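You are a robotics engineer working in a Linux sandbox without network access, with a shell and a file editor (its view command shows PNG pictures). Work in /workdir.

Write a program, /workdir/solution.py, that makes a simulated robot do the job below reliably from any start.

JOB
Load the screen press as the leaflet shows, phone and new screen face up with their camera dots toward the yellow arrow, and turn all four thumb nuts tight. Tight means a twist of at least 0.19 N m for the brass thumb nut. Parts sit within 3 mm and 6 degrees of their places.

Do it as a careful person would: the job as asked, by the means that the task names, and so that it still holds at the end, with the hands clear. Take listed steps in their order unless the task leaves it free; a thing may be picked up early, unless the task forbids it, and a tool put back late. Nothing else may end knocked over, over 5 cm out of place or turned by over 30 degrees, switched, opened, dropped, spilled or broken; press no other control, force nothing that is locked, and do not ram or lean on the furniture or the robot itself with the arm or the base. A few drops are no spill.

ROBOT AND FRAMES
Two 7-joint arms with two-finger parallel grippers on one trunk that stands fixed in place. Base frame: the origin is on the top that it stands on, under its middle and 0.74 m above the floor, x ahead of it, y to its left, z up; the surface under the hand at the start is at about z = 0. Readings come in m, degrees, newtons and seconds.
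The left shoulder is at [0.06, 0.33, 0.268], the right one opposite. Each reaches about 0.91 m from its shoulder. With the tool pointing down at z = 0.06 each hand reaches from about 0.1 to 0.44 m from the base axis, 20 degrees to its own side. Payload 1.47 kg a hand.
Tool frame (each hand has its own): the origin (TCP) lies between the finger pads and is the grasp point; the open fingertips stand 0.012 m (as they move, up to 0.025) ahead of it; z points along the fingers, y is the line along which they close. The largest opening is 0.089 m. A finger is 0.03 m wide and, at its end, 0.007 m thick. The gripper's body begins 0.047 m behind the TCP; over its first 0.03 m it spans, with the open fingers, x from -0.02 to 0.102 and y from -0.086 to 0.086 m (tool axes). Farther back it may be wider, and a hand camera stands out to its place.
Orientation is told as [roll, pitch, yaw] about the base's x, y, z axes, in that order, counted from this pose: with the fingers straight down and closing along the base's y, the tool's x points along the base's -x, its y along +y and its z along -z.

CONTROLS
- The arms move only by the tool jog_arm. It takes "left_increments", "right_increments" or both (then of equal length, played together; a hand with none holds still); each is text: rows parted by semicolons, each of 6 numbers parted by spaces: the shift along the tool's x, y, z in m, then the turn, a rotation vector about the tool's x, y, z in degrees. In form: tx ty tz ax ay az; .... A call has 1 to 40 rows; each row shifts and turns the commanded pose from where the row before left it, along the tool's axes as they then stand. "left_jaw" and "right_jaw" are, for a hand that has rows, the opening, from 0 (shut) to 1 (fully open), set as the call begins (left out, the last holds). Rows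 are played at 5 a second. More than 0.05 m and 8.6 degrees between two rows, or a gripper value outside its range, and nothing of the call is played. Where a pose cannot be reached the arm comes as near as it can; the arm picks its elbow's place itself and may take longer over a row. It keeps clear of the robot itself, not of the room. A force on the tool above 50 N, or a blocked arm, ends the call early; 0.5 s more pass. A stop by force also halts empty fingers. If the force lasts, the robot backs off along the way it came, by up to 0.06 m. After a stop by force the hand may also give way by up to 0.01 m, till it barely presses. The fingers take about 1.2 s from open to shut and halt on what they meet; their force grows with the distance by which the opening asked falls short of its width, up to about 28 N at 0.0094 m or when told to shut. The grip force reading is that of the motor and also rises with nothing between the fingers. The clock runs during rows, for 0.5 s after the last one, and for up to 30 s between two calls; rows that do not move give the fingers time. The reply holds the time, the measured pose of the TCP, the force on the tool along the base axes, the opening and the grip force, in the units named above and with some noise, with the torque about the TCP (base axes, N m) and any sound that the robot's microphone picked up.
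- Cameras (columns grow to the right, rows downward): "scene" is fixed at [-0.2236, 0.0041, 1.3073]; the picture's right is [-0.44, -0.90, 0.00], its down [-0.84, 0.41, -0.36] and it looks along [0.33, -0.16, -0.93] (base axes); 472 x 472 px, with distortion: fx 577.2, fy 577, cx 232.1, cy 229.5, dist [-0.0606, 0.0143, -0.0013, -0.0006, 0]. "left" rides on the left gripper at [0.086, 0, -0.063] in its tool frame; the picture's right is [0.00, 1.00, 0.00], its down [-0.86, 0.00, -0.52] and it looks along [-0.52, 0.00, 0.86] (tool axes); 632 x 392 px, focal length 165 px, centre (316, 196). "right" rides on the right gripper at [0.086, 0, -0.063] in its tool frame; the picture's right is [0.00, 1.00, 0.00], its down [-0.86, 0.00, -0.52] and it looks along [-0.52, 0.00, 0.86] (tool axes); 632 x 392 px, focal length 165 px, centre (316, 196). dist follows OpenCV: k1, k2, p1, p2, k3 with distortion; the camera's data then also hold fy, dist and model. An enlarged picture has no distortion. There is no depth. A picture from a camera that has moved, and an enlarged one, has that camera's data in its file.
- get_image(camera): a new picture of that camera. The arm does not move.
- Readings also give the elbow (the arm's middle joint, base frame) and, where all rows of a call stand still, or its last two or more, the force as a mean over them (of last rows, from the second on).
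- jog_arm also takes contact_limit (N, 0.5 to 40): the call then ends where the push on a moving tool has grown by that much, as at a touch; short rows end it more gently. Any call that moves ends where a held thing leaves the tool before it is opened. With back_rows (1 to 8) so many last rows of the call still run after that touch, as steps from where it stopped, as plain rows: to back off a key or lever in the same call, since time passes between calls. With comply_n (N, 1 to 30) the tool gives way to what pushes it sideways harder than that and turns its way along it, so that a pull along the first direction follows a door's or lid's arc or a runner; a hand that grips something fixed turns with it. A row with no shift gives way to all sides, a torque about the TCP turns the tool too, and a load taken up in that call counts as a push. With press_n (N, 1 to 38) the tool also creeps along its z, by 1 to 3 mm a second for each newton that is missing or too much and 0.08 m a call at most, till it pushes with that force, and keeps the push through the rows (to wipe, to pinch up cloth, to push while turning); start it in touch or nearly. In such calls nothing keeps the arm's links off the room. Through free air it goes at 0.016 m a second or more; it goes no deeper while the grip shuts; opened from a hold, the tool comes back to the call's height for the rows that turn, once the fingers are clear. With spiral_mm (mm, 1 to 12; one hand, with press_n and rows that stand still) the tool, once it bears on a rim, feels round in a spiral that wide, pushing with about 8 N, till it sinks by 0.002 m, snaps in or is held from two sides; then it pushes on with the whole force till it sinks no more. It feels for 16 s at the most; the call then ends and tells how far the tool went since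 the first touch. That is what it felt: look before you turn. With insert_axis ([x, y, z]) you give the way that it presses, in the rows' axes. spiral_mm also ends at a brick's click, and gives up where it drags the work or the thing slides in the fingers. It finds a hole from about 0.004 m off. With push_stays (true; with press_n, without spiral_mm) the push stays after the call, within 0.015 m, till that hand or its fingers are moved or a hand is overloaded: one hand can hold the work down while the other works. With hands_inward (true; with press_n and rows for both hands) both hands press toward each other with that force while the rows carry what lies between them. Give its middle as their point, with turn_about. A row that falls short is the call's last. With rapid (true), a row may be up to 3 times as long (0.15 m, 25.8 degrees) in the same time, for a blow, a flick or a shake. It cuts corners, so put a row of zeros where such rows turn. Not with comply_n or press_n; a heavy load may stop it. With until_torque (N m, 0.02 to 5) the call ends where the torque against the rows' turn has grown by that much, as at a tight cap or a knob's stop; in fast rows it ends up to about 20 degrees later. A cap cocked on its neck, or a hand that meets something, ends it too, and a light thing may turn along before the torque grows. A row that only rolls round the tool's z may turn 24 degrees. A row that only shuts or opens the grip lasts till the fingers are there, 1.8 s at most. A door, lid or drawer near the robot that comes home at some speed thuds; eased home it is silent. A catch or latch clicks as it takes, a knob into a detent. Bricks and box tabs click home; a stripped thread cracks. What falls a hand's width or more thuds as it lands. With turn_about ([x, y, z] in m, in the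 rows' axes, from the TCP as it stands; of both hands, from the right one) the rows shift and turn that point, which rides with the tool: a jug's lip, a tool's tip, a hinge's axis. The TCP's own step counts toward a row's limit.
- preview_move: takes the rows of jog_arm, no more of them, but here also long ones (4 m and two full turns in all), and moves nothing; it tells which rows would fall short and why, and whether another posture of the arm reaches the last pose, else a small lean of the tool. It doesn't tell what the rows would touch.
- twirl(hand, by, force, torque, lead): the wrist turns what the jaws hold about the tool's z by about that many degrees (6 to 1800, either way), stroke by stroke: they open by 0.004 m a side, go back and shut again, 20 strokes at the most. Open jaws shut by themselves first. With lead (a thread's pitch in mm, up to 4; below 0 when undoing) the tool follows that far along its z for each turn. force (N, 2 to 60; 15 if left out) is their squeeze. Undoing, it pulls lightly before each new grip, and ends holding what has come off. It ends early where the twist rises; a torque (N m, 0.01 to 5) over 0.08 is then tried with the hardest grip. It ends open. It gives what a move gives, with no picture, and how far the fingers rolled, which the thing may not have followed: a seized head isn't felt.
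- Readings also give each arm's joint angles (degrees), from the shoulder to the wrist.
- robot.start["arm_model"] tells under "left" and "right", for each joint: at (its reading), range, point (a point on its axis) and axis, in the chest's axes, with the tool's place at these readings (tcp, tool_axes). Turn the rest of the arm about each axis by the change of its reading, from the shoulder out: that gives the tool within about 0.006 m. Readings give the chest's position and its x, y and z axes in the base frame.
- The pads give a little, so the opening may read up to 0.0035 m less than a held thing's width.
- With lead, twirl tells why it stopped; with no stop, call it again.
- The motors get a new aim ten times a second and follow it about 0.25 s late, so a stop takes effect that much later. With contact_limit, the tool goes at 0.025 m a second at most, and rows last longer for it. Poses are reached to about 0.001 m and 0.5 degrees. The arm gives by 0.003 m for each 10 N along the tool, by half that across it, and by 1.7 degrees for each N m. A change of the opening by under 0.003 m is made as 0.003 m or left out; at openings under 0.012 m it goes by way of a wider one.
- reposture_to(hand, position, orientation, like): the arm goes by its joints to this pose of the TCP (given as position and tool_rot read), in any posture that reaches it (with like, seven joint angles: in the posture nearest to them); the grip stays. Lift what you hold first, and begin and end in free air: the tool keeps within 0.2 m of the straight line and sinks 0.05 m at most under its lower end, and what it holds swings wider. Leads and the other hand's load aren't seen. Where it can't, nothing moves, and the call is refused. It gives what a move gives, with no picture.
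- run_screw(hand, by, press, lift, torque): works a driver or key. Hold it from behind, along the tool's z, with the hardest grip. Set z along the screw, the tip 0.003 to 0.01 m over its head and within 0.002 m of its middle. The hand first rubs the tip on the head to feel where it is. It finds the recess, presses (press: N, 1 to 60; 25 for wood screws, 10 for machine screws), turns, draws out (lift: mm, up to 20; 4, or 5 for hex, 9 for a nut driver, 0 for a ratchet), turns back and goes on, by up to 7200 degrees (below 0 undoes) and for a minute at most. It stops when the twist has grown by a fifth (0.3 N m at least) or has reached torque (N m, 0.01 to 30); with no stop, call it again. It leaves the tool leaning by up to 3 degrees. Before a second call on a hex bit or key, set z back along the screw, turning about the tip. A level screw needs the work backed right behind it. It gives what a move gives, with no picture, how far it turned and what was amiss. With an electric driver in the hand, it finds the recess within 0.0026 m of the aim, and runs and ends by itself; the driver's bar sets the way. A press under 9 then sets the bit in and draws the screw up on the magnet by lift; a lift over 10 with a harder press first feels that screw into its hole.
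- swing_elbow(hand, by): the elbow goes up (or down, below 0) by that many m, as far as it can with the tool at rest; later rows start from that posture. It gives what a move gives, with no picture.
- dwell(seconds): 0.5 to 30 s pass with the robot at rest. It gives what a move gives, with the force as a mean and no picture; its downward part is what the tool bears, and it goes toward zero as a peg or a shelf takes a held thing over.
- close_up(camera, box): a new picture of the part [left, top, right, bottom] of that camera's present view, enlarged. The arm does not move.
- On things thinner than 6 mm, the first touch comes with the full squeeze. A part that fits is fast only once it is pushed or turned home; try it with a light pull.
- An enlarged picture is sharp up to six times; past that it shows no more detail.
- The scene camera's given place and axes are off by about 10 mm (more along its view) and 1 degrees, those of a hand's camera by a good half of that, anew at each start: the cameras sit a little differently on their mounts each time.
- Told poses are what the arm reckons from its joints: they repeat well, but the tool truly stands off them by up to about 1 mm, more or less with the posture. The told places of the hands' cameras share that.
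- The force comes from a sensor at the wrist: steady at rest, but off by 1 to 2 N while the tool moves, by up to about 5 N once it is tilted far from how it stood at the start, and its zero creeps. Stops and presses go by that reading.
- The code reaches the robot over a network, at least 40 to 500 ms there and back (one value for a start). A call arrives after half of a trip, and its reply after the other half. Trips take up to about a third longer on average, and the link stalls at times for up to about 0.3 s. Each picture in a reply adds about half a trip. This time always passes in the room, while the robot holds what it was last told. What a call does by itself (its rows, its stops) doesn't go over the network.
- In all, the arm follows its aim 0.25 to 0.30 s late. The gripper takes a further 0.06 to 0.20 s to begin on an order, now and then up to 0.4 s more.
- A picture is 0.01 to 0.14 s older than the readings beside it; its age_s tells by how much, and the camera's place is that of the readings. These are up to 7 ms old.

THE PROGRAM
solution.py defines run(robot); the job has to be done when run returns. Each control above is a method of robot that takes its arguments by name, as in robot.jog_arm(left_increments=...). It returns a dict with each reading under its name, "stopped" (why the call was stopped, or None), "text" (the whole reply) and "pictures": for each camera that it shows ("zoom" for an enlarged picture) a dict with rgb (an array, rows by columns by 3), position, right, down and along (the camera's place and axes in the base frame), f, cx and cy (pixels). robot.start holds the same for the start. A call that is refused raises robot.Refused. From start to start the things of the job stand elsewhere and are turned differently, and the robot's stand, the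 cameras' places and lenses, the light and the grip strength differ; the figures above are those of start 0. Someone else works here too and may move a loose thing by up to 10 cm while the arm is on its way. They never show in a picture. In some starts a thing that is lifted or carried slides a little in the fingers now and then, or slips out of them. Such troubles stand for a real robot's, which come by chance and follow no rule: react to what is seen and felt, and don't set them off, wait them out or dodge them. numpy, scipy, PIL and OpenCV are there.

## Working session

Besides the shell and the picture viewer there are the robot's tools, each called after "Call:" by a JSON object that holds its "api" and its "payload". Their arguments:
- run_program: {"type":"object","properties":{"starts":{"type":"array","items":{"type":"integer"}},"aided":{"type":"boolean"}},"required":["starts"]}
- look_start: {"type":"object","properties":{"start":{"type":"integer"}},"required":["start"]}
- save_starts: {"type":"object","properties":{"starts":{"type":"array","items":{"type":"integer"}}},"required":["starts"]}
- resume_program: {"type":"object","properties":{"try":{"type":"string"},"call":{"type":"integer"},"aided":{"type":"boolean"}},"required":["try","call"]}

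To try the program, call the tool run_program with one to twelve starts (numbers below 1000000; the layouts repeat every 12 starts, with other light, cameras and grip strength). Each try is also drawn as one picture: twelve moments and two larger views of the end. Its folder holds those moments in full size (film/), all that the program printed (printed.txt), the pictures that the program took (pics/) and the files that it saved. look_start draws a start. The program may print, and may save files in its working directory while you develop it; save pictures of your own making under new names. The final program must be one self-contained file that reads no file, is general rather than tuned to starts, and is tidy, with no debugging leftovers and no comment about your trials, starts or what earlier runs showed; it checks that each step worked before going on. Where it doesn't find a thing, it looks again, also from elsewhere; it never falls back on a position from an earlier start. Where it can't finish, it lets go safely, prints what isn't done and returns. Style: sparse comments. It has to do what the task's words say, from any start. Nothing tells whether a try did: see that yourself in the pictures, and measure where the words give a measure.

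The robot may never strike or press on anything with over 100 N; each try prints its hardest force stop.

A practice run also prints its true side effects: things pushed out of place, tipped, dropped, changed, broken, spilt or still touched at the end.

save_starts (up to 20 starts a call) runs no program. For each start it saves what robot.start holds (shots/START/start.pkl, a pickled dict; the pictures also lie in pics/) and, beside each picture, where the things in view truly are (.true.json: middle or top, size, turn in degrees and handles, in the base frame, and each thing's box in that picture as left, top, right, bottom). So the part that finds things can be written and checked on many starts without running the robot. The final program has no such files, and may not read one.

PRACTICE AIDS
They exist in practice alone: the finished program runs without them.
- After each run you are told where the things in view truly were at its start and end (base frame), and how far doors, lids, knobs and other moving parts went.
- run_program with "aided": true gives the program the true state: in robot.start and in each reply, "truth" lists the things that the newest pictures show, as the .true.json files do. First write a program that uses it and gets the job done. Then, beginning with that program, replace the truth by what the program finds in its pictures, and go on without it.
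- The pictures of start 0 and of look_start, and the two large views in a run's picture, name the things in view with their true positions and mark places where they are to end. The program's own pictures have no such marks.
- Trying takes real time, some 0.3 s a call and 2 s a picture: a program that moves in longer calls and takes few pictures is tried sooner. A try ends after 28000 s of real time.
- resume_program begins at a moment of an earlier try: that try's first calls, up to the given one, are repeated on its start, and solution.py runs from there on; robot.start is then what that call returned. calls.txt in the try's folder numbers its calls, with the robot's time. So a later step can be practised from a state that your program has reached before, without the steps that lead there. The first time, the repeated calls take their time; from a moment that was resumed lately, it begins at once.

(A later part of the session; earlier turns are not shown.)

```bash
cd /workdir && ls && wc -l src/*.py && cat build.sh && cat src/a_motion.py
```

```text
__pycache__
build.sh
dev
old
pics
runs
shots
solution.py
src
start0
v
  417 src/a_motion.py
   95 src/b_camera.py
  305 src/c_parts.py
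  178 src/d_find.py
   46 src/dev.py
  638 src/e_job.py
 1679 total
#!/bin/bash
cd /workdir
if [ "$1" = final ]; then cat src/[a-z]_*.py | grep -v '#DEV' | sed -E 's/^    (.*)  #DEDENT$/\1/' > solution.py
else cat src/[a-z]_*.py src/dev.py $1 > solution.py; fi
python -m py_compile solution.py && wc -l solution.py
"""Load the screen press as its leaflet shows and tighten the four thumb nuts."""
import collections
import contextlib
import functools
import itertools
import math

import cv2
import numpy as np
from scipy.ndimage import gaussian_filter1d, map_coordinates
from scipy.optimize import least_squares
from scipy.spatial.transform import Rotation

UP = np.array([0., 0., 1.])
OPEN = .0889
HOVER = .125
CLUTTER = .066
Pose = collections.namedtuple('Pose', 'p R')


class Trouble(Exception):
    """A step did not work, but may be tried again."""


class Unreachable(Trouble):
    """The arm has no way to a pose."""


class Hopeless(Exception):
    """The job cannot go on."""


def unit(v):
    return v / np.linalg.norm(v, axis=-1, keepdims=True)


def wrap(a):
    return (a + 180) % 360 - 180


def turn(axis, degrees):
    return Rotation.from_rotvec(np.radians(degrees) * np.asarray(axis, float)).as_matrix()


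def angle_of(R):
    return math.degrees(Rotation.from_matrix(R).magnitude())


def heading(v):
    return math.degrees(math.atan2(v[1], v[0]))


def level(degrees):
    return np.array([math.cos(math.radians(degrees)), math.sin(math.radians(degrees)), 0.])


def tool_axes(side, lean=0.):
    """Fingers down and the camera toward the heading `side`; `lean` tips the body that way too."""
    return turn(UP, side) @ turn([0, 1, 0], lean) @ np.diag([1., -1., -1.])


def tip_depth(opening):
    """How far the fingertips stand ahead of the TCP."""
    return math.sqrt(.055 ** 2 - (.0355 - (OPEN - opening) / 2) ** 2) - .0300


# ---------------------------------------------------------------- kinematics

SHOULDER = {'left': np.array([.06, .33, .268]), 'right': np.array([.06, -.33, .268])}
SENSE = {'left': -1, 'right': 1}
UPPER, FORE = np.array([.0525, 0, .293]), np.array([-.0775, 0, .3425])
WRIST_OFFSET, HAND_LENGTH = .076, .2468
LOW = np.array([-175, -116, -175, -3, -175, -95, -175.])
HIGH = np.array([175, 118, 175, 181, 175, 178, 175.])
PLAIN, FOLDED = (0, 25, -25), (-150, -142, -160, -168, -130, -115)
HOME = {'left': np.array([.33, .36, .18]), 'right': np.array([.28, -.54, .18])}


def forward(name, q):
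    """TCP, tool axes and balls (x, y, z, radius) round the links, for rows of joint angles."""
    q = np.radians(np.atleast_2d(q))
    R, frames = np.eye(3), []
    for j in range(7):
        R = R @ Rotation.from_rotvec(q[:, j, None] * ([0, 1, 0] if j % 2 else SENSE[name] * UP)).as_matrix()
        frames.append(R)
    shoulder = SHOULDER[name]
    elbow = shoulder + frames[2] @ UPPER
    wrist = elbow + frames[3] @ FORE
    neck = wrist - WRIST_OFFSET * frames[5][:, :, 0]
    links = ((shoulder, 0, [(0, s * .045, 0, .06) for s in (-1, 1)]),
             (shoulder, 2, [(0, 0, z, .058) for z in (.1, .2)]),
             (elbow, 3, [(0, s * .045, 0, .058) for s in (-1, 1)] + [(-.0775, 0, z, .052) for z in (.06, .15, .24)]),
             (wrist, 4, [(0, s * .045, 0, .05) for s in (-1, 1)]),
             (neck, 6, [(0, 0, z, .045) for z in (0, .05, .1)]))
    balls = [np.c_[base + frames[j] @ b[:3], np.full(len(q), b[3])] for base, j, some in links for b in some]
    return neck + HAND_LENGTH * R[:, :, 2], R * [-1, -1, 1], np.stack(balls, 1)


def inverse(name, p, R, swivel):
    """Joint angles for a pose. The wrist stands `swivel` degrees round the tool from the shoulder's side."""
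    sense, z = SENSE[name], R[:, 2]
    neck = p - HAND_LENGTH * z
    back = (SHOULDER[name] - neck) * [1, 1, 0]
    aside = turn(-z, swivel * sense) @ unit(back - z * (back @ z))
    wrist, axis6 = neck + WRIST_OFFSET * aside, np.cross(z, aside)
    span = np.linalg.norm(wrist - SHOULDER[name])
    upper, fore = np.linalg.norm(UPPER), np.linalg.norm(FORE)
    if not abs(upper - fore) < span < upper + fore:
        return []
    line = (wrist - SHOULDER[name]) / span
    bend = math.acos((span ** 2 + fore ** 2 - upper ** 2) / (2 * span * fore)) + math.atan2(-FORE[0], FORE[2])
    flat = line - axis6 * (line @ axis6)
    c = math.cos(bend) / np.linalg.norm(flat)
    if abs(c) > 1:
        return []
    across = math.sqrt(1 - c * c) * np.cross(axis6, unit(flat))
    axis5 = c * unit(flat) - across * np.sign(across[2])
    axis4 = unit(np.cross(line, axis5))
    elbow = wrist - FORE[2] * axis5 - FORE[0] * np.cross(axis4, axis5)
    axis3 = turn(axis4, -math.degrees(math.atan2(UPPER[0], UPPER[2]))) @ unit(elbow - SHOULDER[name])

    def angle(a, b, axis):
        return math.degrees(math.atan2(np.cross(a, b) @ axis, a @ b))

    rest = [angle(axis3, axis5, axis4) % 360, sense * angle(axis4, axis6, axis5), angle(axis5, z, axis6),
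            sense * angle(axis6, -R[:, 1], z)]
    axis2 = unit(np.cross(UP, axis3))
    found = [np.r_[sense * angle(np.array([0, 1., 0]), a, UP), angle(UP, axis3, a), sense * angle(a, axis4, axis3), rest]
             for a in (-axis2, axis2)]
    q = min(found, key=lambda q: abs(q[0]) + abs(q[2]))
    return [q] if (q > LOW + 4).all() and (q < HIGH - [5, 5, 5, 3, 5, 5, 8]).all() else []


def finger_points(opening):
    tip, y = tip_depth(opening), opening / 2
    side = [(x, y + t, tip - up) for x in np.linspace(-.015, .015, 7)
            for t, up in ((.001, 0), (.007, 0), (.007, .007), (.0125, .013), (.0125, .025), (.0125, .036), (.019, .046))]
    return np.array([(a, s * b, c) for a, b, c in side for s in (-1, 1)])


def body_points(opening):
    points = [(x * half, y, z) for half, z in ((.02, -.042), (.026, -.07), (.034, -.1))
              for x in (-1, 1) for y in np.linspace(-.052, .052, 5)]
    points += [(0, s * (.054 + .37 * opening), -.035 - .35 * opening) for s in (-1, 1)]
    points += [(x, y, z) for x, z in ((.075, -.055), (.102, -.047), (.106, -.075), (.09, -.12), (.06, -.13))
               for y in (-.018, .018)]
    points += [(-.055, y, z) for y in (-.015, .015) for z in (-.08, -.12)]
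    return np.array(points)


def box_distance(P, middle, half):
    d = np.abs(P - middle) - half
    return np.linalg.norm(np.maximum(d, 0), axis=-1) + np.minimum(d.max(-1), 0)


def post_distance(P, xy, radius, top):
    d = np.stack([np.linalg.norm(P[..., :2] - xy[:2], axis=-1) - radius, P[..., 2] - top], -1)
    return np.linalg.norm(np.maximum(d, 0), axis=-1) + np.minimum(d.max(-1), 0)


def trunk_distance(P):
    """Distance from the robot's mast, and from the columns of its arms with the space that it keeps round them."""
    x, y, z = np.moveaxis(P, -1, 0)
    gaps = [np.hypot(x + .015 + .25 * np.maximum(z - .125, 0), y) - .024, post_distance(P, np.zeros(2), .052, .05),
            post_distance(P, np.zeros(2), .042, .09), box_distance(P, [-.019, 0, .106], [.091, .027, .022])]
    for base in SHOULDER.values():
        guard = np.minimum(post_distance(P, base, .08, .1), post_distance(P, base, .069, .13))
        gaps += [post_distance(P, base, .065, .014), post_distance(P, base, .048, .33), np.maximum(guard, .033 - z),
                 box_distance(P, base * [1, 1, 0] + [-.06, 0, .02], [.045, .03, .03])]
    return np.min(gaps, 0)


class Room:
    """What stands fixed round the arms."""
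    LEAFLET_WIDTH, LEAFLET_HEIGHT, LEAFLET_SLOPE = .43, .262, 58.

    def __init__(self):
        self.leaflet = None

    def leaflet_distance(self, P):
        foot, facing, half = (np.array([.43, -.15, 0]), 0., .33) if self.leaflet is None else self.leaflet
        d = (P - foot) @ turn(UP, facing)
        slope = level(self.LEAFLET_SLOPE)
        d = np.stack([d[..., 2] * slope[0] - d[..., 0] * slope[1], np.abs(d[..., 1]) - half,
                      d[..., 2] - self.LEAFLET_HEIGHT], -1)
        return np.linalg.norm(np.maximum(d, 0), axis=-1) + np.minimum(d.max(-1), 0)

    def distance(self, P):
        """Distance from the walls, the furniture behind and the leaflet."""
        x, y, z = np.moveaxis(P, -1, 0)
        return np.min([.625 - x, y + .82, .56 - y, np.maximum(x + .15, z - .36), self.leaflet_distance(P)], 0)

    def shows(self, camera, P):
        """Whether points lie on the bench with nothing fixed in front of them."""
        ray = P[..., None, :] + np.linspace(0, .8, 12)[:, None] * (camera - P[..., None, :])
        gap = np.minimum(self.distance(ray), trunk_distance(ray)).min(-1)
        return (gap > 0) & (P[..., 0] > -.13) & (P[..., 1] < .325)


def row_text(rows):
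    return '; '.join(' '.join('%.6f' % v for v in row) for row in rows)


class Arm:
    def __init__(self, robot, name, room):
        self.robot, self.name, self.room = robot, name, room
        self.other = None
        self.load = np.empty((0, 3))
        self.parked = forward(name, self.home_posture(PLAIN if name == 'left' else FOLDED))[2][0]
        self.read(robot.start)
        self.jaw = self.opening

    def read(self, reply):
        name = self.name
        self.reply = reply
        self.p = np.array(reply[name + '_position'], float)
        self.R = Rotation.from_euler('xyz', reply[name + '_tool_rot'], degrees=True).as_matrix() * [-1, 1, -1]
        self.q = np.array(reply[name + '_joint angles'], float)
        self.opening = reply[name + '_opening']
        self.force = np.array(reply.get(name + '_mean force', reply[name + '_force']), float)
        self.torque = np.array(reply[name + '_wrist_torque'], float)
        return reply

    @property
    def pose(self):
        return Pose(self.p, self.R)

    def distance(self, P):
        """Distance of points from the room, the trunk and the other arm, which waits at its home."""
        balls = self.other.parked
        other = (np.linalg.norm(P[..., None, :] - balls[:, :3], axis=-1) - balls[:, 3]).min(-1) - .04
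        return np.min([self.room.distance(P) - .008, trunk_distance(P), other], 0)

    def hand_points(self, p, R, opening):
        points = np.r_[body_points(opening), finger_points(opening)[::5], self.load]
        return p[:, None] + points @ R.transpose(0, 2, 1)

    def clearance(self, q, opening):
        """Least distance from anything, for each row of joint angles."""
        p, R, balls = forward(self.name, q)
        P, links = self.hand_points(p, R, opening), balls[:, 4:]
        fixed = np.minimum(self.distance(links[..., :3]) - links[..., 3], links[..., 2] - .12).min(1)
        end = np.concatenate([np.dstack([P, np.zeros(P.shape[:2])]), balls[:, 9:]], 1)
        own = np.linalg.norm(end[:, :, None, :3] - balls[:, None, :4, :3], axis=-1) - end[..., 3:] - balls[:, None, :4, 3]
        fore = np.linalg.norm(P[:, :, None] - balls[:, None, 6:9, :3], axis=-1) - balls[:, None, 6:9, 3]
        return np.min([self.distance(P).min(1), fixed, own.min((1, 2)) + .004, fore.min((1, 2)) + .004], 0)

    def posture(self, poses, wrists, opening=None):
        """A posture for the first pose from which the others can be reached as well; or None."""
        for swivel in wrists:
            found = []
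            for p, R in poses:
                found += inverse(self.name, p, R, swivel)
            if len(found) == len(poses) and np.ptp(found, axis=0)[6] < 90:
                if self.clearance(np.array(found), opening or self.opening).min() > 0:
                    return found[0]

    @staticmethod
    def wrists_of(q):
        return FOLDED if abs(q[4]) > 90 else PLAIN

    def polar(self, pose):
        """A pose as bearing and distance from the shoulder, height, the camera's heading and the tool's tilt."""
        d, tilt = pose.p - SHOULDER[self.name], Rotation.align_vectors(pose.R[:, 2], -UP)[0]
        return np.r_[heading(d), np.hypot(*d[:2]), pose.p[2], heading(tilt.inv().apply(pose.R[:, 0])),
                     tilt.as_rotvec(degrees=True)[:2]]

    def last_joint(self, state):
        """About where the last joint would stand at a polar pose."""
        d = state - self.polar(self.pose)
        return self.q[6] - SENSE[self.name] * (d[3] - d[0])

    def path(self, stops, pace=1.):
        """Places and axes of the rows that lead evenly through some polar poses."""
        states = []
        for a, b in zip(stops, stops[1:]):
            d = b - a
            length = np.linalg.norm([math.radians(d[0]) * max(a[1], b[1]), d[1], d[2]])
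            states += list(np.linspace(a, b, int(max(length / .035, np.linalg.norm(d[3:]) / 7.8) / pace) + 2)[1:])
        places = [SHOULDER[self.name] * [1, 1, 0] + s[1] * level(s[0]) + s[2] * UP for s in states]
        return np.array(places), np.array([turn([s[4], s[5], 0], 1) @ tool_axes(s[3]) for s in states])

    def gaps(self, stops):
        """The clearance of the hand along a path."""
        return self.distance(self.hand_points(*self.path([stops[0]] + stops), self.opening)).min(1)

    def ways_out(self, state):
        """Lists of polar poses that lead from one into the open."""
        x, y, z = self.path([state, state])[0][0]
        wide = self.polar(Pose(np.array([np.clip(x, .26, .31), y, max(z, HOVER)]), tool_axes(0)))
        outward = state + [0, max(0, .2 - state[1]), 0, 0, 0, 0]
        return [[]] + [first + [wide + [0, 0, 0, state[3] + along, 0, 0]]
                       for first in ([], [outward]) for along in {0, round(wide[0] - state[0])}]

    def routes(self, goal, last_joint):
        """The clear routes to a pose, the shorter ones first."""
        start, end = self.polar(self.pose), self.polar(goal)
        end[3] += 360 * round(SENSE[self.name] * (self.last_joint(end) - last_joint) / 360)
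        routes = [[start, *a, *b[::-1], end] for a in self.ways_out(start) for b in self.ways_out(end)]
        for stops in sorted(routes, key=lambda stops: len(self.path(stops, 2)[0]) + len(stops)):
            if all(abs(self.last_joint(stop)) < 178 for stop in stops[1:-1]):
                gaps = self.gaps(stops)
                if gaps.min() > min(.008, gaps[0] - .001, gaps[-1] - .001):
                    yield stops

    def can_follow(self, places, axes):
        """Whether the robot itself finds all these poses in reach."""
        text = self.robot.preview_move(**{self.name + '_increments': row_text(self.rows(places, axes))})['text']
        if 'fall short' in text: log('preview', self.name, self.q.round(), len(places), places[-1].round(3), round(heading(axes[-1][:, 0])), text[:REFUSAL].replace('\n', ' '))  #DEV
        return 'fall short' not in text

    def try_routes(self, goal, last_joint, then=()):
        for stops in itertools.islice(self.routes(goal, last_joint), 3):
            places, axes = self.path(stops, 3)
            if self.can_follow([*places, *then], [*axes] + [goal.R] * len(then)):
                stopped = self.follow(*self.path(stops, 1 if not len(self.load) else .8))['stopped']
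                if stopped:
                    raise Trouble(stopped)
                if np.linalg.norm(self.p - goal.p) > .005: log('fell short', self.name, self.q, goal.p, self.p)  #DEV
                return np.linalg.norm(self.p - goal.p) < .01
        return False

    def travel(self, goal, q, then=()):
        """Go through free air to a pose for which q is a posture, provided that the places `then` are in reach from it."""
        wrists = self.wrists_of(q)
        if wrists is self.wrists_of(self.q) and self.try_routes(goal, q[6], then):
            return
        if not (self.reposture(wrists) and self.try_routes(goal, q[6], then)):
            raise Unreachable('the %s arm finds no way' % self.name)

    def park(self, last_joint=None):
        if last_joint is None and np.linalg.norm(self.p - HOME[self.name]) < .02:
            return
        last_joint = np.clip(self.q[6], -120, 120) if last_joint is None else last_joint
        home = self.polar(Pose(HOME[self.name], tool_axes(0)))
        goal = Pose(HOME[self.name], tool_axes(SENSE[self.name] * (self.last_joint(home) - last_joint)))
        if not self.try_routes(goal, last_joint):
            self.go(np.r_[self.p[:2], max(self.p[2], goal.p[2])])
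            self.swing(self.home_posture(self.wrists_of(self.q)))

    def home_posture(self, wrists):
        side = heading(HOME[self.name] - SHOULDER[self.name]) + wrists[0] * SENSE[self.name]
        return inverse(self.name, HOME[self.name], tool_axes(side), wrists[0])[0]

    def reposture(self, wrists):
        """Take up the standard posture in the open; tells whether that changed anything."""
        q = self.home_posture(wrists)
        if np.abs(q - self.q).max() < 10:
            return False
        self.park(q[6])
        self.swing(q)
        return True

    def swing(self, q):
        """Go by the joints to a posture, in short stretches where the robot refuses a long one."""
        (p,), (R,), _ = forward(self.name, q)
        angles = Rotation.from_matrix(R * [-1, 1, -1]).as_euler('xyz', degrees=True)
        try:
            self.read(self.robot.reposture_to(hand=self.name, position=p.tolist(), orientation=angles.tolist(), like=q.tolist()))
        except self.robot.Refused:
            log('refused', self.name, self.q.round(), q.round(), p.round(3))  #DEV
            if np.abs(q - self.q).max() < 25:
                raise Unreachable('the %s arm is refused its way' % self.name) from None
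            self.swing((self.q + q) / 2)
            self.swing(q)
        if np.abs(q - self.q).max() > 25: log('other posture', self.name, q.round(), self.q)  #DEV
        if self.reply['stopped']:
            raise Trouble(self.reply['stopped'])

    def jog(self, rows, **options):
        return self.read(self.robot.jog_arm(**{self.name + '_increments': row_text(rows)}, **options))

    def rows(self, places, axes):
        poses = [self.pose, *zip(places, axes)]
        return [np.r_[(b - a) @ A, Rotation.from_matrix(A.T @ B).as_rotvec(degrees=True)]
                for (a, A), (b, B) in zip(poses, poses[1:])]

    def follow(self, places, axes, rest=1, **options):
        """Jog through a row of poses."""
        rows = self.rows(places, axes) + [np.zeros(6)] * rest
        for first in range(0, len(rows), 40):
            if self.jog(rows[first:first + 40], **options)['stopped']:
                break
        return self.reply

    def roll(self, degrees):
        """Turn the tool about its own axis."""
        count = int(abs(degrees) / 16) + 1
        if self.jog([[0, 0, 0, 0, 0, degrees / count]] * count + [np.zeros(6)])['stopped']:
            raise Trouble(self.reply['stopped'])

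    def move(self, p, R=None, step=.03, **options):
        """Go in a straight line; returns why the move was stopped, if it was."""
        spin = np.zeros(3) if R is None else Rotation.from_matrix(self.R.T @ R).as_rotvec(degrees=True)
        n = int(max(np.linalg.norm(p - self.p) / step, np.linalg.norm(spin) / 7)) + 1
        shares = np.arange(1, n + 1) / n
        return self.follow([self.p + t * (p - self.p) for t in shares], [self.R @ turn(spin, t) for t in shares],
                           **options)['stopped']

    def go(self, p, R=None, **options):
        stopped = self.move(p, R, **options)
        if stopped or np.linalg.norm(self.p - p) > .005:
            raise Trouble(stopped or 'the %s arm fell short' % self.name)

    def settle(self, p, R, within=.0002):
        for _ in range(4):
            if np.linalg.norm(self.p - p) < within and angle_of(self.R.T @ R) < .25:
                break
            self.go(p, R, rest=2)

    def rest(self):
        self.jog([np.zeros(6)] * 3)

    def grip(self, opening):
        self.jaw = float(np.clip(opening, 0, OPEN))
        rows = 3 + int(abs(self.opening - self.jaw) / .014)
        self.jog([np.zeros(6)] * rows, **{self.name + '_jaw': self.jaw / OPEN})
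```

```bash
cd /workdir && cat src/b_camera.py src/c_parts.py
```

```text
# ---------------------------------------------------------------- cameras

def picture_axes(picture):
    return Rotation.from_matrix(np.array([picture['right'], picture['down'], picture['along']], float).T).as_matrix()


class Eye:
    """A hand's camera, with the correction (shift and turn) of its told place and of its colours."""

    def __init__(self, arm):
        picture = arm.robot.start['pictures'][arm.name]
        self.arm = arm
        self.size = np.array(picture['rgb'].shape[1::-1])
        self.f, self.centre = picture['f'], np.array([picture['cx'], picture['cy']])
        self.place = (picture['position'] - arm.p) @ arm.R
        self.axes = arm.R.T @ picture_axes(picture)
        self.offset = np.zeros(6)
        self.gains = np.ones(3, np.float32)

    def look(self, at=None, zoom=1.6):
        """An enlarged picture round a point, or of what lies under the camera."""
        arm, half = self.arm, self.size / zoom / 2
        middle = self.centre * [1, 0]
        if at is not None:
            d = ((at - arm.p) @ arm.R - self.place) @ self.axes - self.offset[:3]
            middle = self.centre + self.f * d[:2] / max(d[2], .01)
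        middle = np.clip(middle, half, self.size - half)
        reply = arm.robot.close_up(camera=arm.name, box=np.r_[middle - half, middle + half].round(2).tolist())
        self.truth = reply.get('truth')  #DEV
        return View(reply['pictures']['zoom'], self)


def balance(eye, views):
    """Set the camera's colours so that the bench is grey."""
    rgb = np.concatenate([view.rgb[::4, ::4].reshape(-1, 3) for view in views]) + 1.
    rgb = rgb[(rgb.min(1) > 35) & (rgb.max(1) < 230)]
    eye.gains = np.median(rgb.mean(1, keepdims=True) / rgb, 0).astype(np.float32)
    for view in views:
        view.__dict__.pop('tones', None)


class View:
    """A picture and the camera that took it."""

    def __init__(self, picture, eye):
        self.eye = eye
        self.rgb = picture['rgb']
        self.f, self.centre = picture['f'], np.array([picture['cx'], picture['cy']]) - .5
        self.told = np.array(picture['position'], float), picture_axes(picture)
        R = self.told[1] @ eye.axes.T
        self.tool, self.opening = Pose(self.told[0] - R @ eye.place, R), eye.arm.opening
        self.correct()
        keep(self)  #DEV

    def correct(self):
        (p, R), offset = self.told, self.eye.offset
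        self.p, self.R = p + R @ offset[:3], R @ Rotation.from_rotvec(offset[3:]).as_matrix()
        return self

    def tones(self):
        """Lightness, red against green and yellow against blue, as logarithms, which shadows change little."""
        logs = np.log(cv2.GaussianBlur(self.rgb * self.eye.gains, (0, 0), .7) + 8)
        return logs @ np.array([[1 / 3, 1, .5], [1 / 3, -1, .5], [1 / 3, 0, -1]], np.float32)

    def pixel(self, P):
        d = (P - self.p) @ self.R
        return self.centre + self.f * d[..., :2] / np.maximum(d[..., 2:], 1e-3)

    def point(self, uv, z):
        """Where the ray through a pixel meets the height z."""
        ray = np.concatenate([uv - self.centre, np.full_like(uv[..., :1], self.f)], -1) @ self.R.T
        return self.p + ray * (z - self.p[2]) / np.minimum(ray[..., 2:], -1e-3)

    def grain(self, P):
        """The size of a pixel at a point."""
        return (P - self.p) @ self.R[:, 2] / self.f

    def sees(self, P):
        """Whether points are in the picture and not behind the gripper."""
        uv = self.pixel(P)
        seen = ((uv > 2) & (uv < np.array(self.rgb.shape[1::-1]) - 3)).all(-1)
        (p, R), opening = self.tool, self.opening
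        camera, d = (self.p - p) @ R, (P - self.p) @ R
        for x in (.016, 0, -.016):
            share = (x - camera[0]) / np.minimum(d[..., 0], -1e-6)
            y, z = np.abs(camera[1] + share * d[..., 1]) - opening / 2, camera[2] + share * d[..., 2] - tip_depth(opening)
            seen &= ~((share < 1) & (z < .001) & ((y > .0005) & (y < .009 - .5 * z) | (z < -.055)))
        return seen

    def sample(self, uv):
        grid = uv.reshape(len(uv), -1, 2).astype(np.float32)
        return cv2.remap(self.tones, grid, None, cv2.INTER_LINEAR, borderMode=cv2.BORDER_REPLICATE).reshape(*uv.shape[:-1], 3)


# ---------------------------------------------------------------- shapes and their outlines

def circle(radius, z=0., count=24):
    return np.array([radius * level(360 * k / count) + z * UP for k in range(count)])


def solid(*profile):
    return np.concatenate([circle(radius, z) for radius, z in profile])


def slab(length, width, corner, *heights):
    rim = [corner * level(a) + np.sign(level(quarter + 45)) * [length / 2 - corner, width / 2 - corner, 0]
           for quarter in range(0, 360, 90) for a in range(quarter, quarter + 91, 30)]
    return np.concatenate([rim + z * UP for z in heights])


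class Kind:
    """A sort of part. Its hull is round its middle, with z up; `hue` is its angle in the plane of the tones."""

    def __init__(self, name, count, hull, hue=None, rest=0., label=None):
        self.name, self.count, self.hull, self.hue, self.rest, self.label = name, count, hull, hue, rest, label
        self.length, self.width, self.height = np.ptp(hull, axis=0)
        self.round = self.length < 1.1 * self.width
        self.tint = None if hue is None else np.r_[0, level(hue)[:2]]


def sheet(name, height, hue=None, label=None):
    return Kind(name, 1, slab(.124, .058, .008, -height / 2, height / 2), hue, RISER, label)


RED, ORANGE, YELLOW = 35, 60, 84
LIGHT = np.array([1., 0, 0])
TRAY, RISER = .005, .013
CAMERA_DOT = circle(.0046) + [.0517, 0, 0]
PEG = Kind('red peg', 4, solid((.003, -.0155), (.004, -.0145), (.004, .0105), (.0022, .0155)), RED)
SLEEVE = Kind('white sleeve', 4, solid((.007, -.0125), (.007, .0125)))
NUT = Kind('thumb nut', 4, solid((.006, -.0065), (.0132, -.0025), (.0132, .0065)), 77)
TOKEN = Kind('job token', 1, solid((.013, -.0025), (.013, .0025)), ORANGE, RISER)
BAR = Kind('cross bar', 2, slab(.118, .018, .003, -.004, .004), -178, RISER)
MAT = sheet('bed mat', .003, -127)
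PHONE = sheet('phone', .008, label=(-.049, 0, ORANGE))
SCREEN = sheet('new screen', .002, label=(.054, -.019, RED))
PAD = sheet('cushion pad', .004, YELLOW)
PLATE = sheet('pressure plate', .008)
RING = Kind('ring', 4, circle(.0062), RED)
SHEETS = MAT, PHONE, SCREEN, PAD, PLATE
KINDS = *SHEETS, BAR, PEG, SLEEVE, NUT, TOKEN


class Part:
    def __init__(self, kind, p, R=np.eye(3)):
        self.kind, self.p, self.R = kind, np.array(p, float), R
        self.match, self.tries = 0., 0

    def at(self, P):
        return self.p + np.asarray(P) @ self.R.T

    def within(self, frame):
        """This part, given in the frame of another part or of a tool, in the base frame."""
        return Part(self.kind, frame.p + frame.R @ self.p, frame.R @ self.R)

    def seen_from(self, frame):
        return Part(self.kind, (self.p - frame.p) @ frame.R, frame.R.T @ self.R)

    @property
    def upright(self):
        return self.R[2, 2] > .7

    @property
    def astray(self):
        """Whether it lies otherwise than parts are laid out."""
        rests = (self.kind.rest,) if self.kind.rest else (0, TRAY)
        return self.R[2, 2] < .999 or min(abs(self.foot - rest) for rest in rests) > .0022

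    @property
    def foot(self):
        return self.at(self.kind.hull)[:, 2].min()

    def edges(self):
        """Convex sets of points whose outline shows, each with the tones that fall across it (None for any)."""
        kind = self.kind
        if kind is SLEEVE and abs(self.R[2, 2]) > .5:
            return [(kind.hull, None), (circle(.007, .0125), None), (circle(.0035, .0125), None)]
        if kind is NUT and self.upright:
            return [(kind.hull, kind.tint), (circle(.003, .0065), -LIGHT)]
        rim = kind.hull[kind.hull[:, 2] > 0] if kind in (PHONE, PLATE) else kind.hull
        return [(rim, kind.tint)] + [(CAMERA_DOT + kind.height / 2 * UP, LIGHT)] * bool(kind.label)

    def distance(self, P):
        kind = self.kind
        d = (P - self.p) @ self.R - (kind.hull[:, 2].max() - kind.height / 2) * UP
        if kind.round:
            return post_distance(np.abs(d), np.zeros(2), kind.width / 2, kind.height / 2)
        return box_distance(d, 0, np.array([kind.length, kind.width, kind.height]) / 2)

    def covers(self, other):
        """Whether the two would take the same place on the bench."""
        return any((a.distance(b.at(np.r_[b.kind.hull * .7, np.zeros((1, 3))]) * [1, 1, 0] + a.p * UP) < 0).any()
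                   for a, b in ((self, other), (other, self)))

    def clashes(self, other):
        """Whether the two cannot both be there, since neither lies on top of the other."""
        if self.kind is not other.kind and (self.astray or other.astray):
            tall = [part for part in (self, other) if part.kind in (PEG, STUD, SLEEVE) and part.upright]
            if len(tall) == 1 and self.kind.round != other.kind.round and PRESS not in (self.kind, other.kind):
                return False
            low, high = sorted((self, other), key=lambda part: part.p[2])
            if low.distance(high.p) > .4 * min(high.kind.height, high.kind.width) - .001:
                return False
        return self.covers(other)


def is_near(part, target):
    """Whether a part sits well within the bounds of its place."""
    turned = min(angle_of(part.R @ turn(UP, a) @ target.R.T) for a in (0, 180 * (not part.kind.label)))
    return np.linalg.norm(part.p - target.p) < .0025 and (part.upright if part.kind.round else turned < 3.5)


def outline(view, P, count):
    """Points spread along the outline of a convex body, and its outward directions in the picture."""
    order = cv2.convexHull(view.pixel(P).astype(np.float32), returnPoints=False)[:, 0]
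    P = P[np.r_[order, order[0]]]
    sides = np.diff(view.pixel(P), axis=0) + 1e-9
    run = np.r_[0, np.cumsum(np.linalg.norm(sides, axis=1))]
    at = (np.arange(count) + .5) / count * run[-1]
    points = np.stack([np.interp(at, run, column) for column in P.T], 1)
    outward = unit(sides[np.searchsorted(run, at) - 1][:, ::-1] * [1, -1])
    seen = view.sees(points)
    return points[seen], outward[seen]


def seek_edges(view, points, swell, outward, tint, reach):
    """How far along each direction the clearest edge lies, in pixels, and the height of its step."""
    grain = np.median(view.grain(points))
    blur, reach = max(1., .0002 / grain), max(2., reach / grain)
    t = np.arange(-int(2 * reach + 6 * blur), int(2 * reach + 6 * blur) + 1) / 2
    tones = view.sample(view.pixel(points)[:, None] + (t[:, None] + swell) * outward[:, None])
    steps = -gaussian_filter1d(tones, 2 * blur, axis=1, order=1) * 7 * blur
    steps = np.linalg.norm(steps, axis=2) if tint is None else steps @ tint
    peaks = np.zeros_like(steps)
    peaks[:, 1:-1] = (steps[:, 1:-1] > steps[:, :-2]) & (steps[:, 1:-1] >= steps[:, 2:])
    merit = peaks * np.clip(steps, 0, .8) * np.clip(1.3 - (t / reach) ** 2, 0, None)
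    k, row = merit[:, 1:-1].argmax(1) + 1, np.arange(len(points))
    a, b, c = steps[row, k - 1], steps[row, k], steps[row, k + 1]
    return t[k] + np.clip((a - c) / np.minimum(a - 2 * b + c, -1e-9), -1, 1) / 4, b * (merit[row, k] > 0)


STANDING = (.01, .01, .003, 0, 0, .2)


def fit(part, views, reach=.004, freedom=STANDING, axes=np.eye(3)):
    """The part moved onto its edges. `freedom` tells how far it may shift along and turn about `axes`."""
    loops = list(itertools.product(views, part.edges()))
    scales = np.r_[freedom, np.full(len(loops), .25)]
    x, fitted = np.zeros(len(scales)), Part(part.kind, part.p, part.R)
    for share in (1, .7, .4, .25, .25):
        rows = []
        for k, (view, (points, tint)) in enumerate(loops):
            points, outward = outline(view, fitted.at(points), 48)
            if len(points) < 6:
                continue
            swell = x[6 + k] * scales[6 + k]
            miss, step = seek_edges(view, points, swell, outward, tint, reach * share)
            ways = [np.broadcast_to(a, points.shape) for a in axes.T] + [np.cross(a, points - fitted.p) for a in axes.T]
            slopes = ((view.pixel(points + 1e-5 * np.array(ways)) - view.pixel(points)) * outward).sum(2).T * 1e5
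            slack = np.maximum(.8, .0003 / view.grain(points))
            rows.append(np.c_[miss / slack, step, np.c_[slopes, np.eye(len(loops))[[k] * len(points)]] / slack[:, None]])
        if not rows:
            return fitted
        rows = np.concatenate(rows)
        miss, step, J, change = rows[:, 0], rows[:, 1], rows[:, 2:] * scales, np.zeros(len(x))
        for width in (8, 4, 2, 1.5, 1.5):
            weight = np.clip(step / .3, 0, 1) / (1 + ((miss - J @ change) / width) ** 2) ** 2
            change = np.linalg.solve(J.T * weight @ J + np.eye(len(x)), J.T * weight @ miss - x)
        x += change
        fitted.p = part.p + axes @ (x * scales)[:3]
        fitted.R = Rotation.from_rotvec(axes @ (x * scales)[3:6]).as_matrix() @ part.R
    support = np.clip(step / .2 - .25, 0, 1) * np.exp(-((miss - J @ change) / 1.5) ** 2)
    fitted.match = support.sum() / max(len(support), .75 * 48 * len(loops))
    return fitted


def has_hue(tones, hue, least=.55):
    along, across = np.moveaxis(tones[..., 1:] @ turn(UP, hue)[:2, :2], -1, 0)
    return (along > least) & (np.abs(across) < .16 * along + .02)


def blobs(view, hue, z, least=.55):
    """Middle, length, width and heading of the patches of a hue, taken to lie at the height z."""
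    mask = has_hue(view.tones, hue, least).astype(np.uint8)
    for contour in cv2.findContours(mask, cv2.RETR_EXTERNAL, cv2.CHAIN_APPROX_NONE)[0]:
        if len(contour) > 7:
            P = view.point(contour[:, 0].astype(float), z)
            middle, sides, angle = cv2.minAreaRect(P[:, :2].astype(np.float32) * 1000)
            yield np.r_[np.array(middle) / 1000, z], max(sides) / 1000, min(sides) / 1000, angle + 90 * (sides[1] > sides[0])


# ---------------------------------------------------------------- the press

BED = .016
HOLES = np.array([[-.0665, -.018, 0], [-.026, -.0335, 0], [.026, .0335, 0], [.0665, .018, 0]])
STUDS = np.array([[-.045, -.049, 0], [.045, -.049, 0], [-.045, .049, 0], [.045, .049, 0]])
STUD_TOP = .0625
PIN = np.array([-.08, .042, 0])
ARROW = np.array([.079, -.01, 0])
PRESS = Kind('press', 1, slab(.19, .13, .008, -BED, 0))
STUD = Kind('stud', 4, solid((.003, BED - STUD_TOP), (.003, STUD_TOP - BED)))


def find_press(view):
    """The press, told by its four red rings and its yellow arrow, with the rings found; or None."""
    rings = np.array([p for p, length, _, _ in blobs(view, RED, BED, .22) if .008 < length < .022])
    best = None
    for a, b in itertools.permutations(rings, 2):
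        scale = np.linalg.norm(a - b) / np.linalg.norm(HOLES[0] - HOLES[3])
        if abs(scale - 1) < .25:
            press = Part(PRESS, (a + b) / 2, turn(UP, heading(a - b) - heading(HOLES[0])))
            misses = np.linalg.norm(press.at(scale * HOLES)[:, None] - rings, axis=2)
            arrow = has_hue(view.sample(view.pixel(press.at(scale * ARROW + circle(.003, count=8)))), YELLOW - 3, .3)
            press.match = np.exp(-(misses.min(1) / .005) ** 2).mean()
            if arrow.mean() > .5 and press.match > (.7 if best is None else best[0].match):
                best = press, rings[misses.argmin(1)]
    return best


def find_ring(view, p):
    return fit(Part(RING, p), [view], .0012, (.003, .003, 0, 0, 0, 0))


def calibrate(eye, views):
    """Correct the camera from views of the press; returns the press as this arm's joints tell its place."""
    found = [(view, *press) for view, press in zip(views, map(find_press, views)) if press]
    if len(found) < 3:
        raise Trouble('the %s camera does not make out the press' % eye.arm.name)
    sightings = [(view, hole, view.pixel(ring)) for view, _, rings in found for hole, ring in zip(HOLES, rings)]
    guess = found[0][1]

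    def placed(x):
        eye.offset = x[:6]
        for view in views:
            view.correct()
        return Part(PRESS, guess.p + [x[6], x[7], 0], Rotation.from_rotvec(x[8:]).as_matrix() @ guess.R)

    def misses(x):
        press = placed(x)
        return np.concatenate([(view.pixel(press.at(hole)) - uv) / .4 for view, hole, uv in sightings]
                              + [x[:3] / .015, x[3:6] / .02, x[8:10] / .003])

    x = least_squares(misses, np.r_[eye.offset, np.zeros(5)], x_scale=.001, loss='soft_l1').x
    rings = [(view, hole, find_ring(view, placed(x).at(hole))) for view in views for hole in HOLES]
    sightings = [(view, hole, view.pixel(ring.p)) for view, hole, ring in rings if ring.match > .6]
    if len(sightings) < 12:
        raise Trouble('the views of the press disagree')
    x = least_squares(misses, x, x_scale=.001, loss='soft_l1').x
    press = placed(x)
    log('calibrated', eye.arm.name, len(sightings), (x[:3] * 1e3).round(1), np.degrees(x[3:6]).round(2), press.p, round(heading(press.R[:, 0]), 2), np.degrees(x[8:10]).round(2), 'rms', (misses(x)[:-8].std() * .4).round(2))  #DEV
    calibrate.res = [(hole, view.point(uv, press.at(hole)[2]) - press.at(hole)) for view, hole, uv in sightings]  #DEV
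    return Part(PRESS, press.p, turn(UP, heading(press.R[:, 0])))


class Marks:
    """The lettering and the arrow on the press, by which it can be found when its holes are covered."""
    BOXES = np.array([[[-.092, -.058], [-.077, .02]], [[.069, -.028], [.094, .008]]])
    CELL = .0004

    def __init__(self, press, views):
        self.patches = []
        for box in self.BOXES:
            seen = np.array([self.flat(view, press, box, 0, 1) for view in views])
            seen -= seen.mean((1, 2), keepdims=True)
            self.patches.append(np.median(seen / (seen.std((1, 2), keepdims=True) + .01), 0))

    def flat(self, view, press, box, reach, step):
        x, y = (low + self.CELL * step * np.arange(-reach, (high - low) / self.CELL / step + reach - .001) for low, high in box.T)
        P = press.at(np.dstack([*np.meshgrid(x, y, indexing='ij'), np.zeros((len(x), len(y)))]))
        return cv2.GaussianBlur(view.sample(view.pixel(P))[..., 0], (0, 0), 1.2 / step ** .5)

    def scores(self, view, press, mark, reach, step=1):
        """How well a mark fits, for shifts of the press by up to `reach` cells each way."""
        light = self.flat(view, press, self.BOXES[mark], reach, step)
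        light += np.random.default_rng(0).normal(0, .02, light.shape)
        return cv2.matchTemplate(light, self.patches[mark][::step, ::step].copy(), cv2.TM_CCOEFF_NORMED)

    def middle(self, press, mark):
        return press.at(np.r_[self.BOXES[mark].mean(0), 0])

    def confirm(self, view, press, mark):
        scores = self.scores(view, press, mark, 12)
        log('   mark', mark, (np.array(np.unravel_index(scores.argmax(), scores.shape)) - 12) * .4, scores.max().round(2))  #DEV
        return scores[8:-8, 8:-8].max() > max(.68, scores.max() - .01)

    def locate(self, views, press):
        """The press, sought round a guess; its match is that of the less clear mark."""
        for reach, step, angles in (110, 3, np.arange(-90, 90, 2)), (8, 1, np.arange(-2.4, 2.5, .2)):
            found = []
            for angle in angles:
                turned = Part(PRESS, press.p, press.R @ turn(UP, angle))
                both = np.array([np.max([self.scores(view, turned, mark, reach, step) for view in views], 0) for mark in (0, 1)])
                k = np.unravel_index(both.sum(0).argmax(), both.shape[1:])
                turned.p, turned.match = turned.at(np.r_[np.array(k) - reach, 0] * step * self.CELL), both[:, k[0], k[1]].min()
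                found.append((both[:, k[0], k[1]].sum(), turned))
            press = max(found, key=lambda pair: pair[0])[1]
        return press
```

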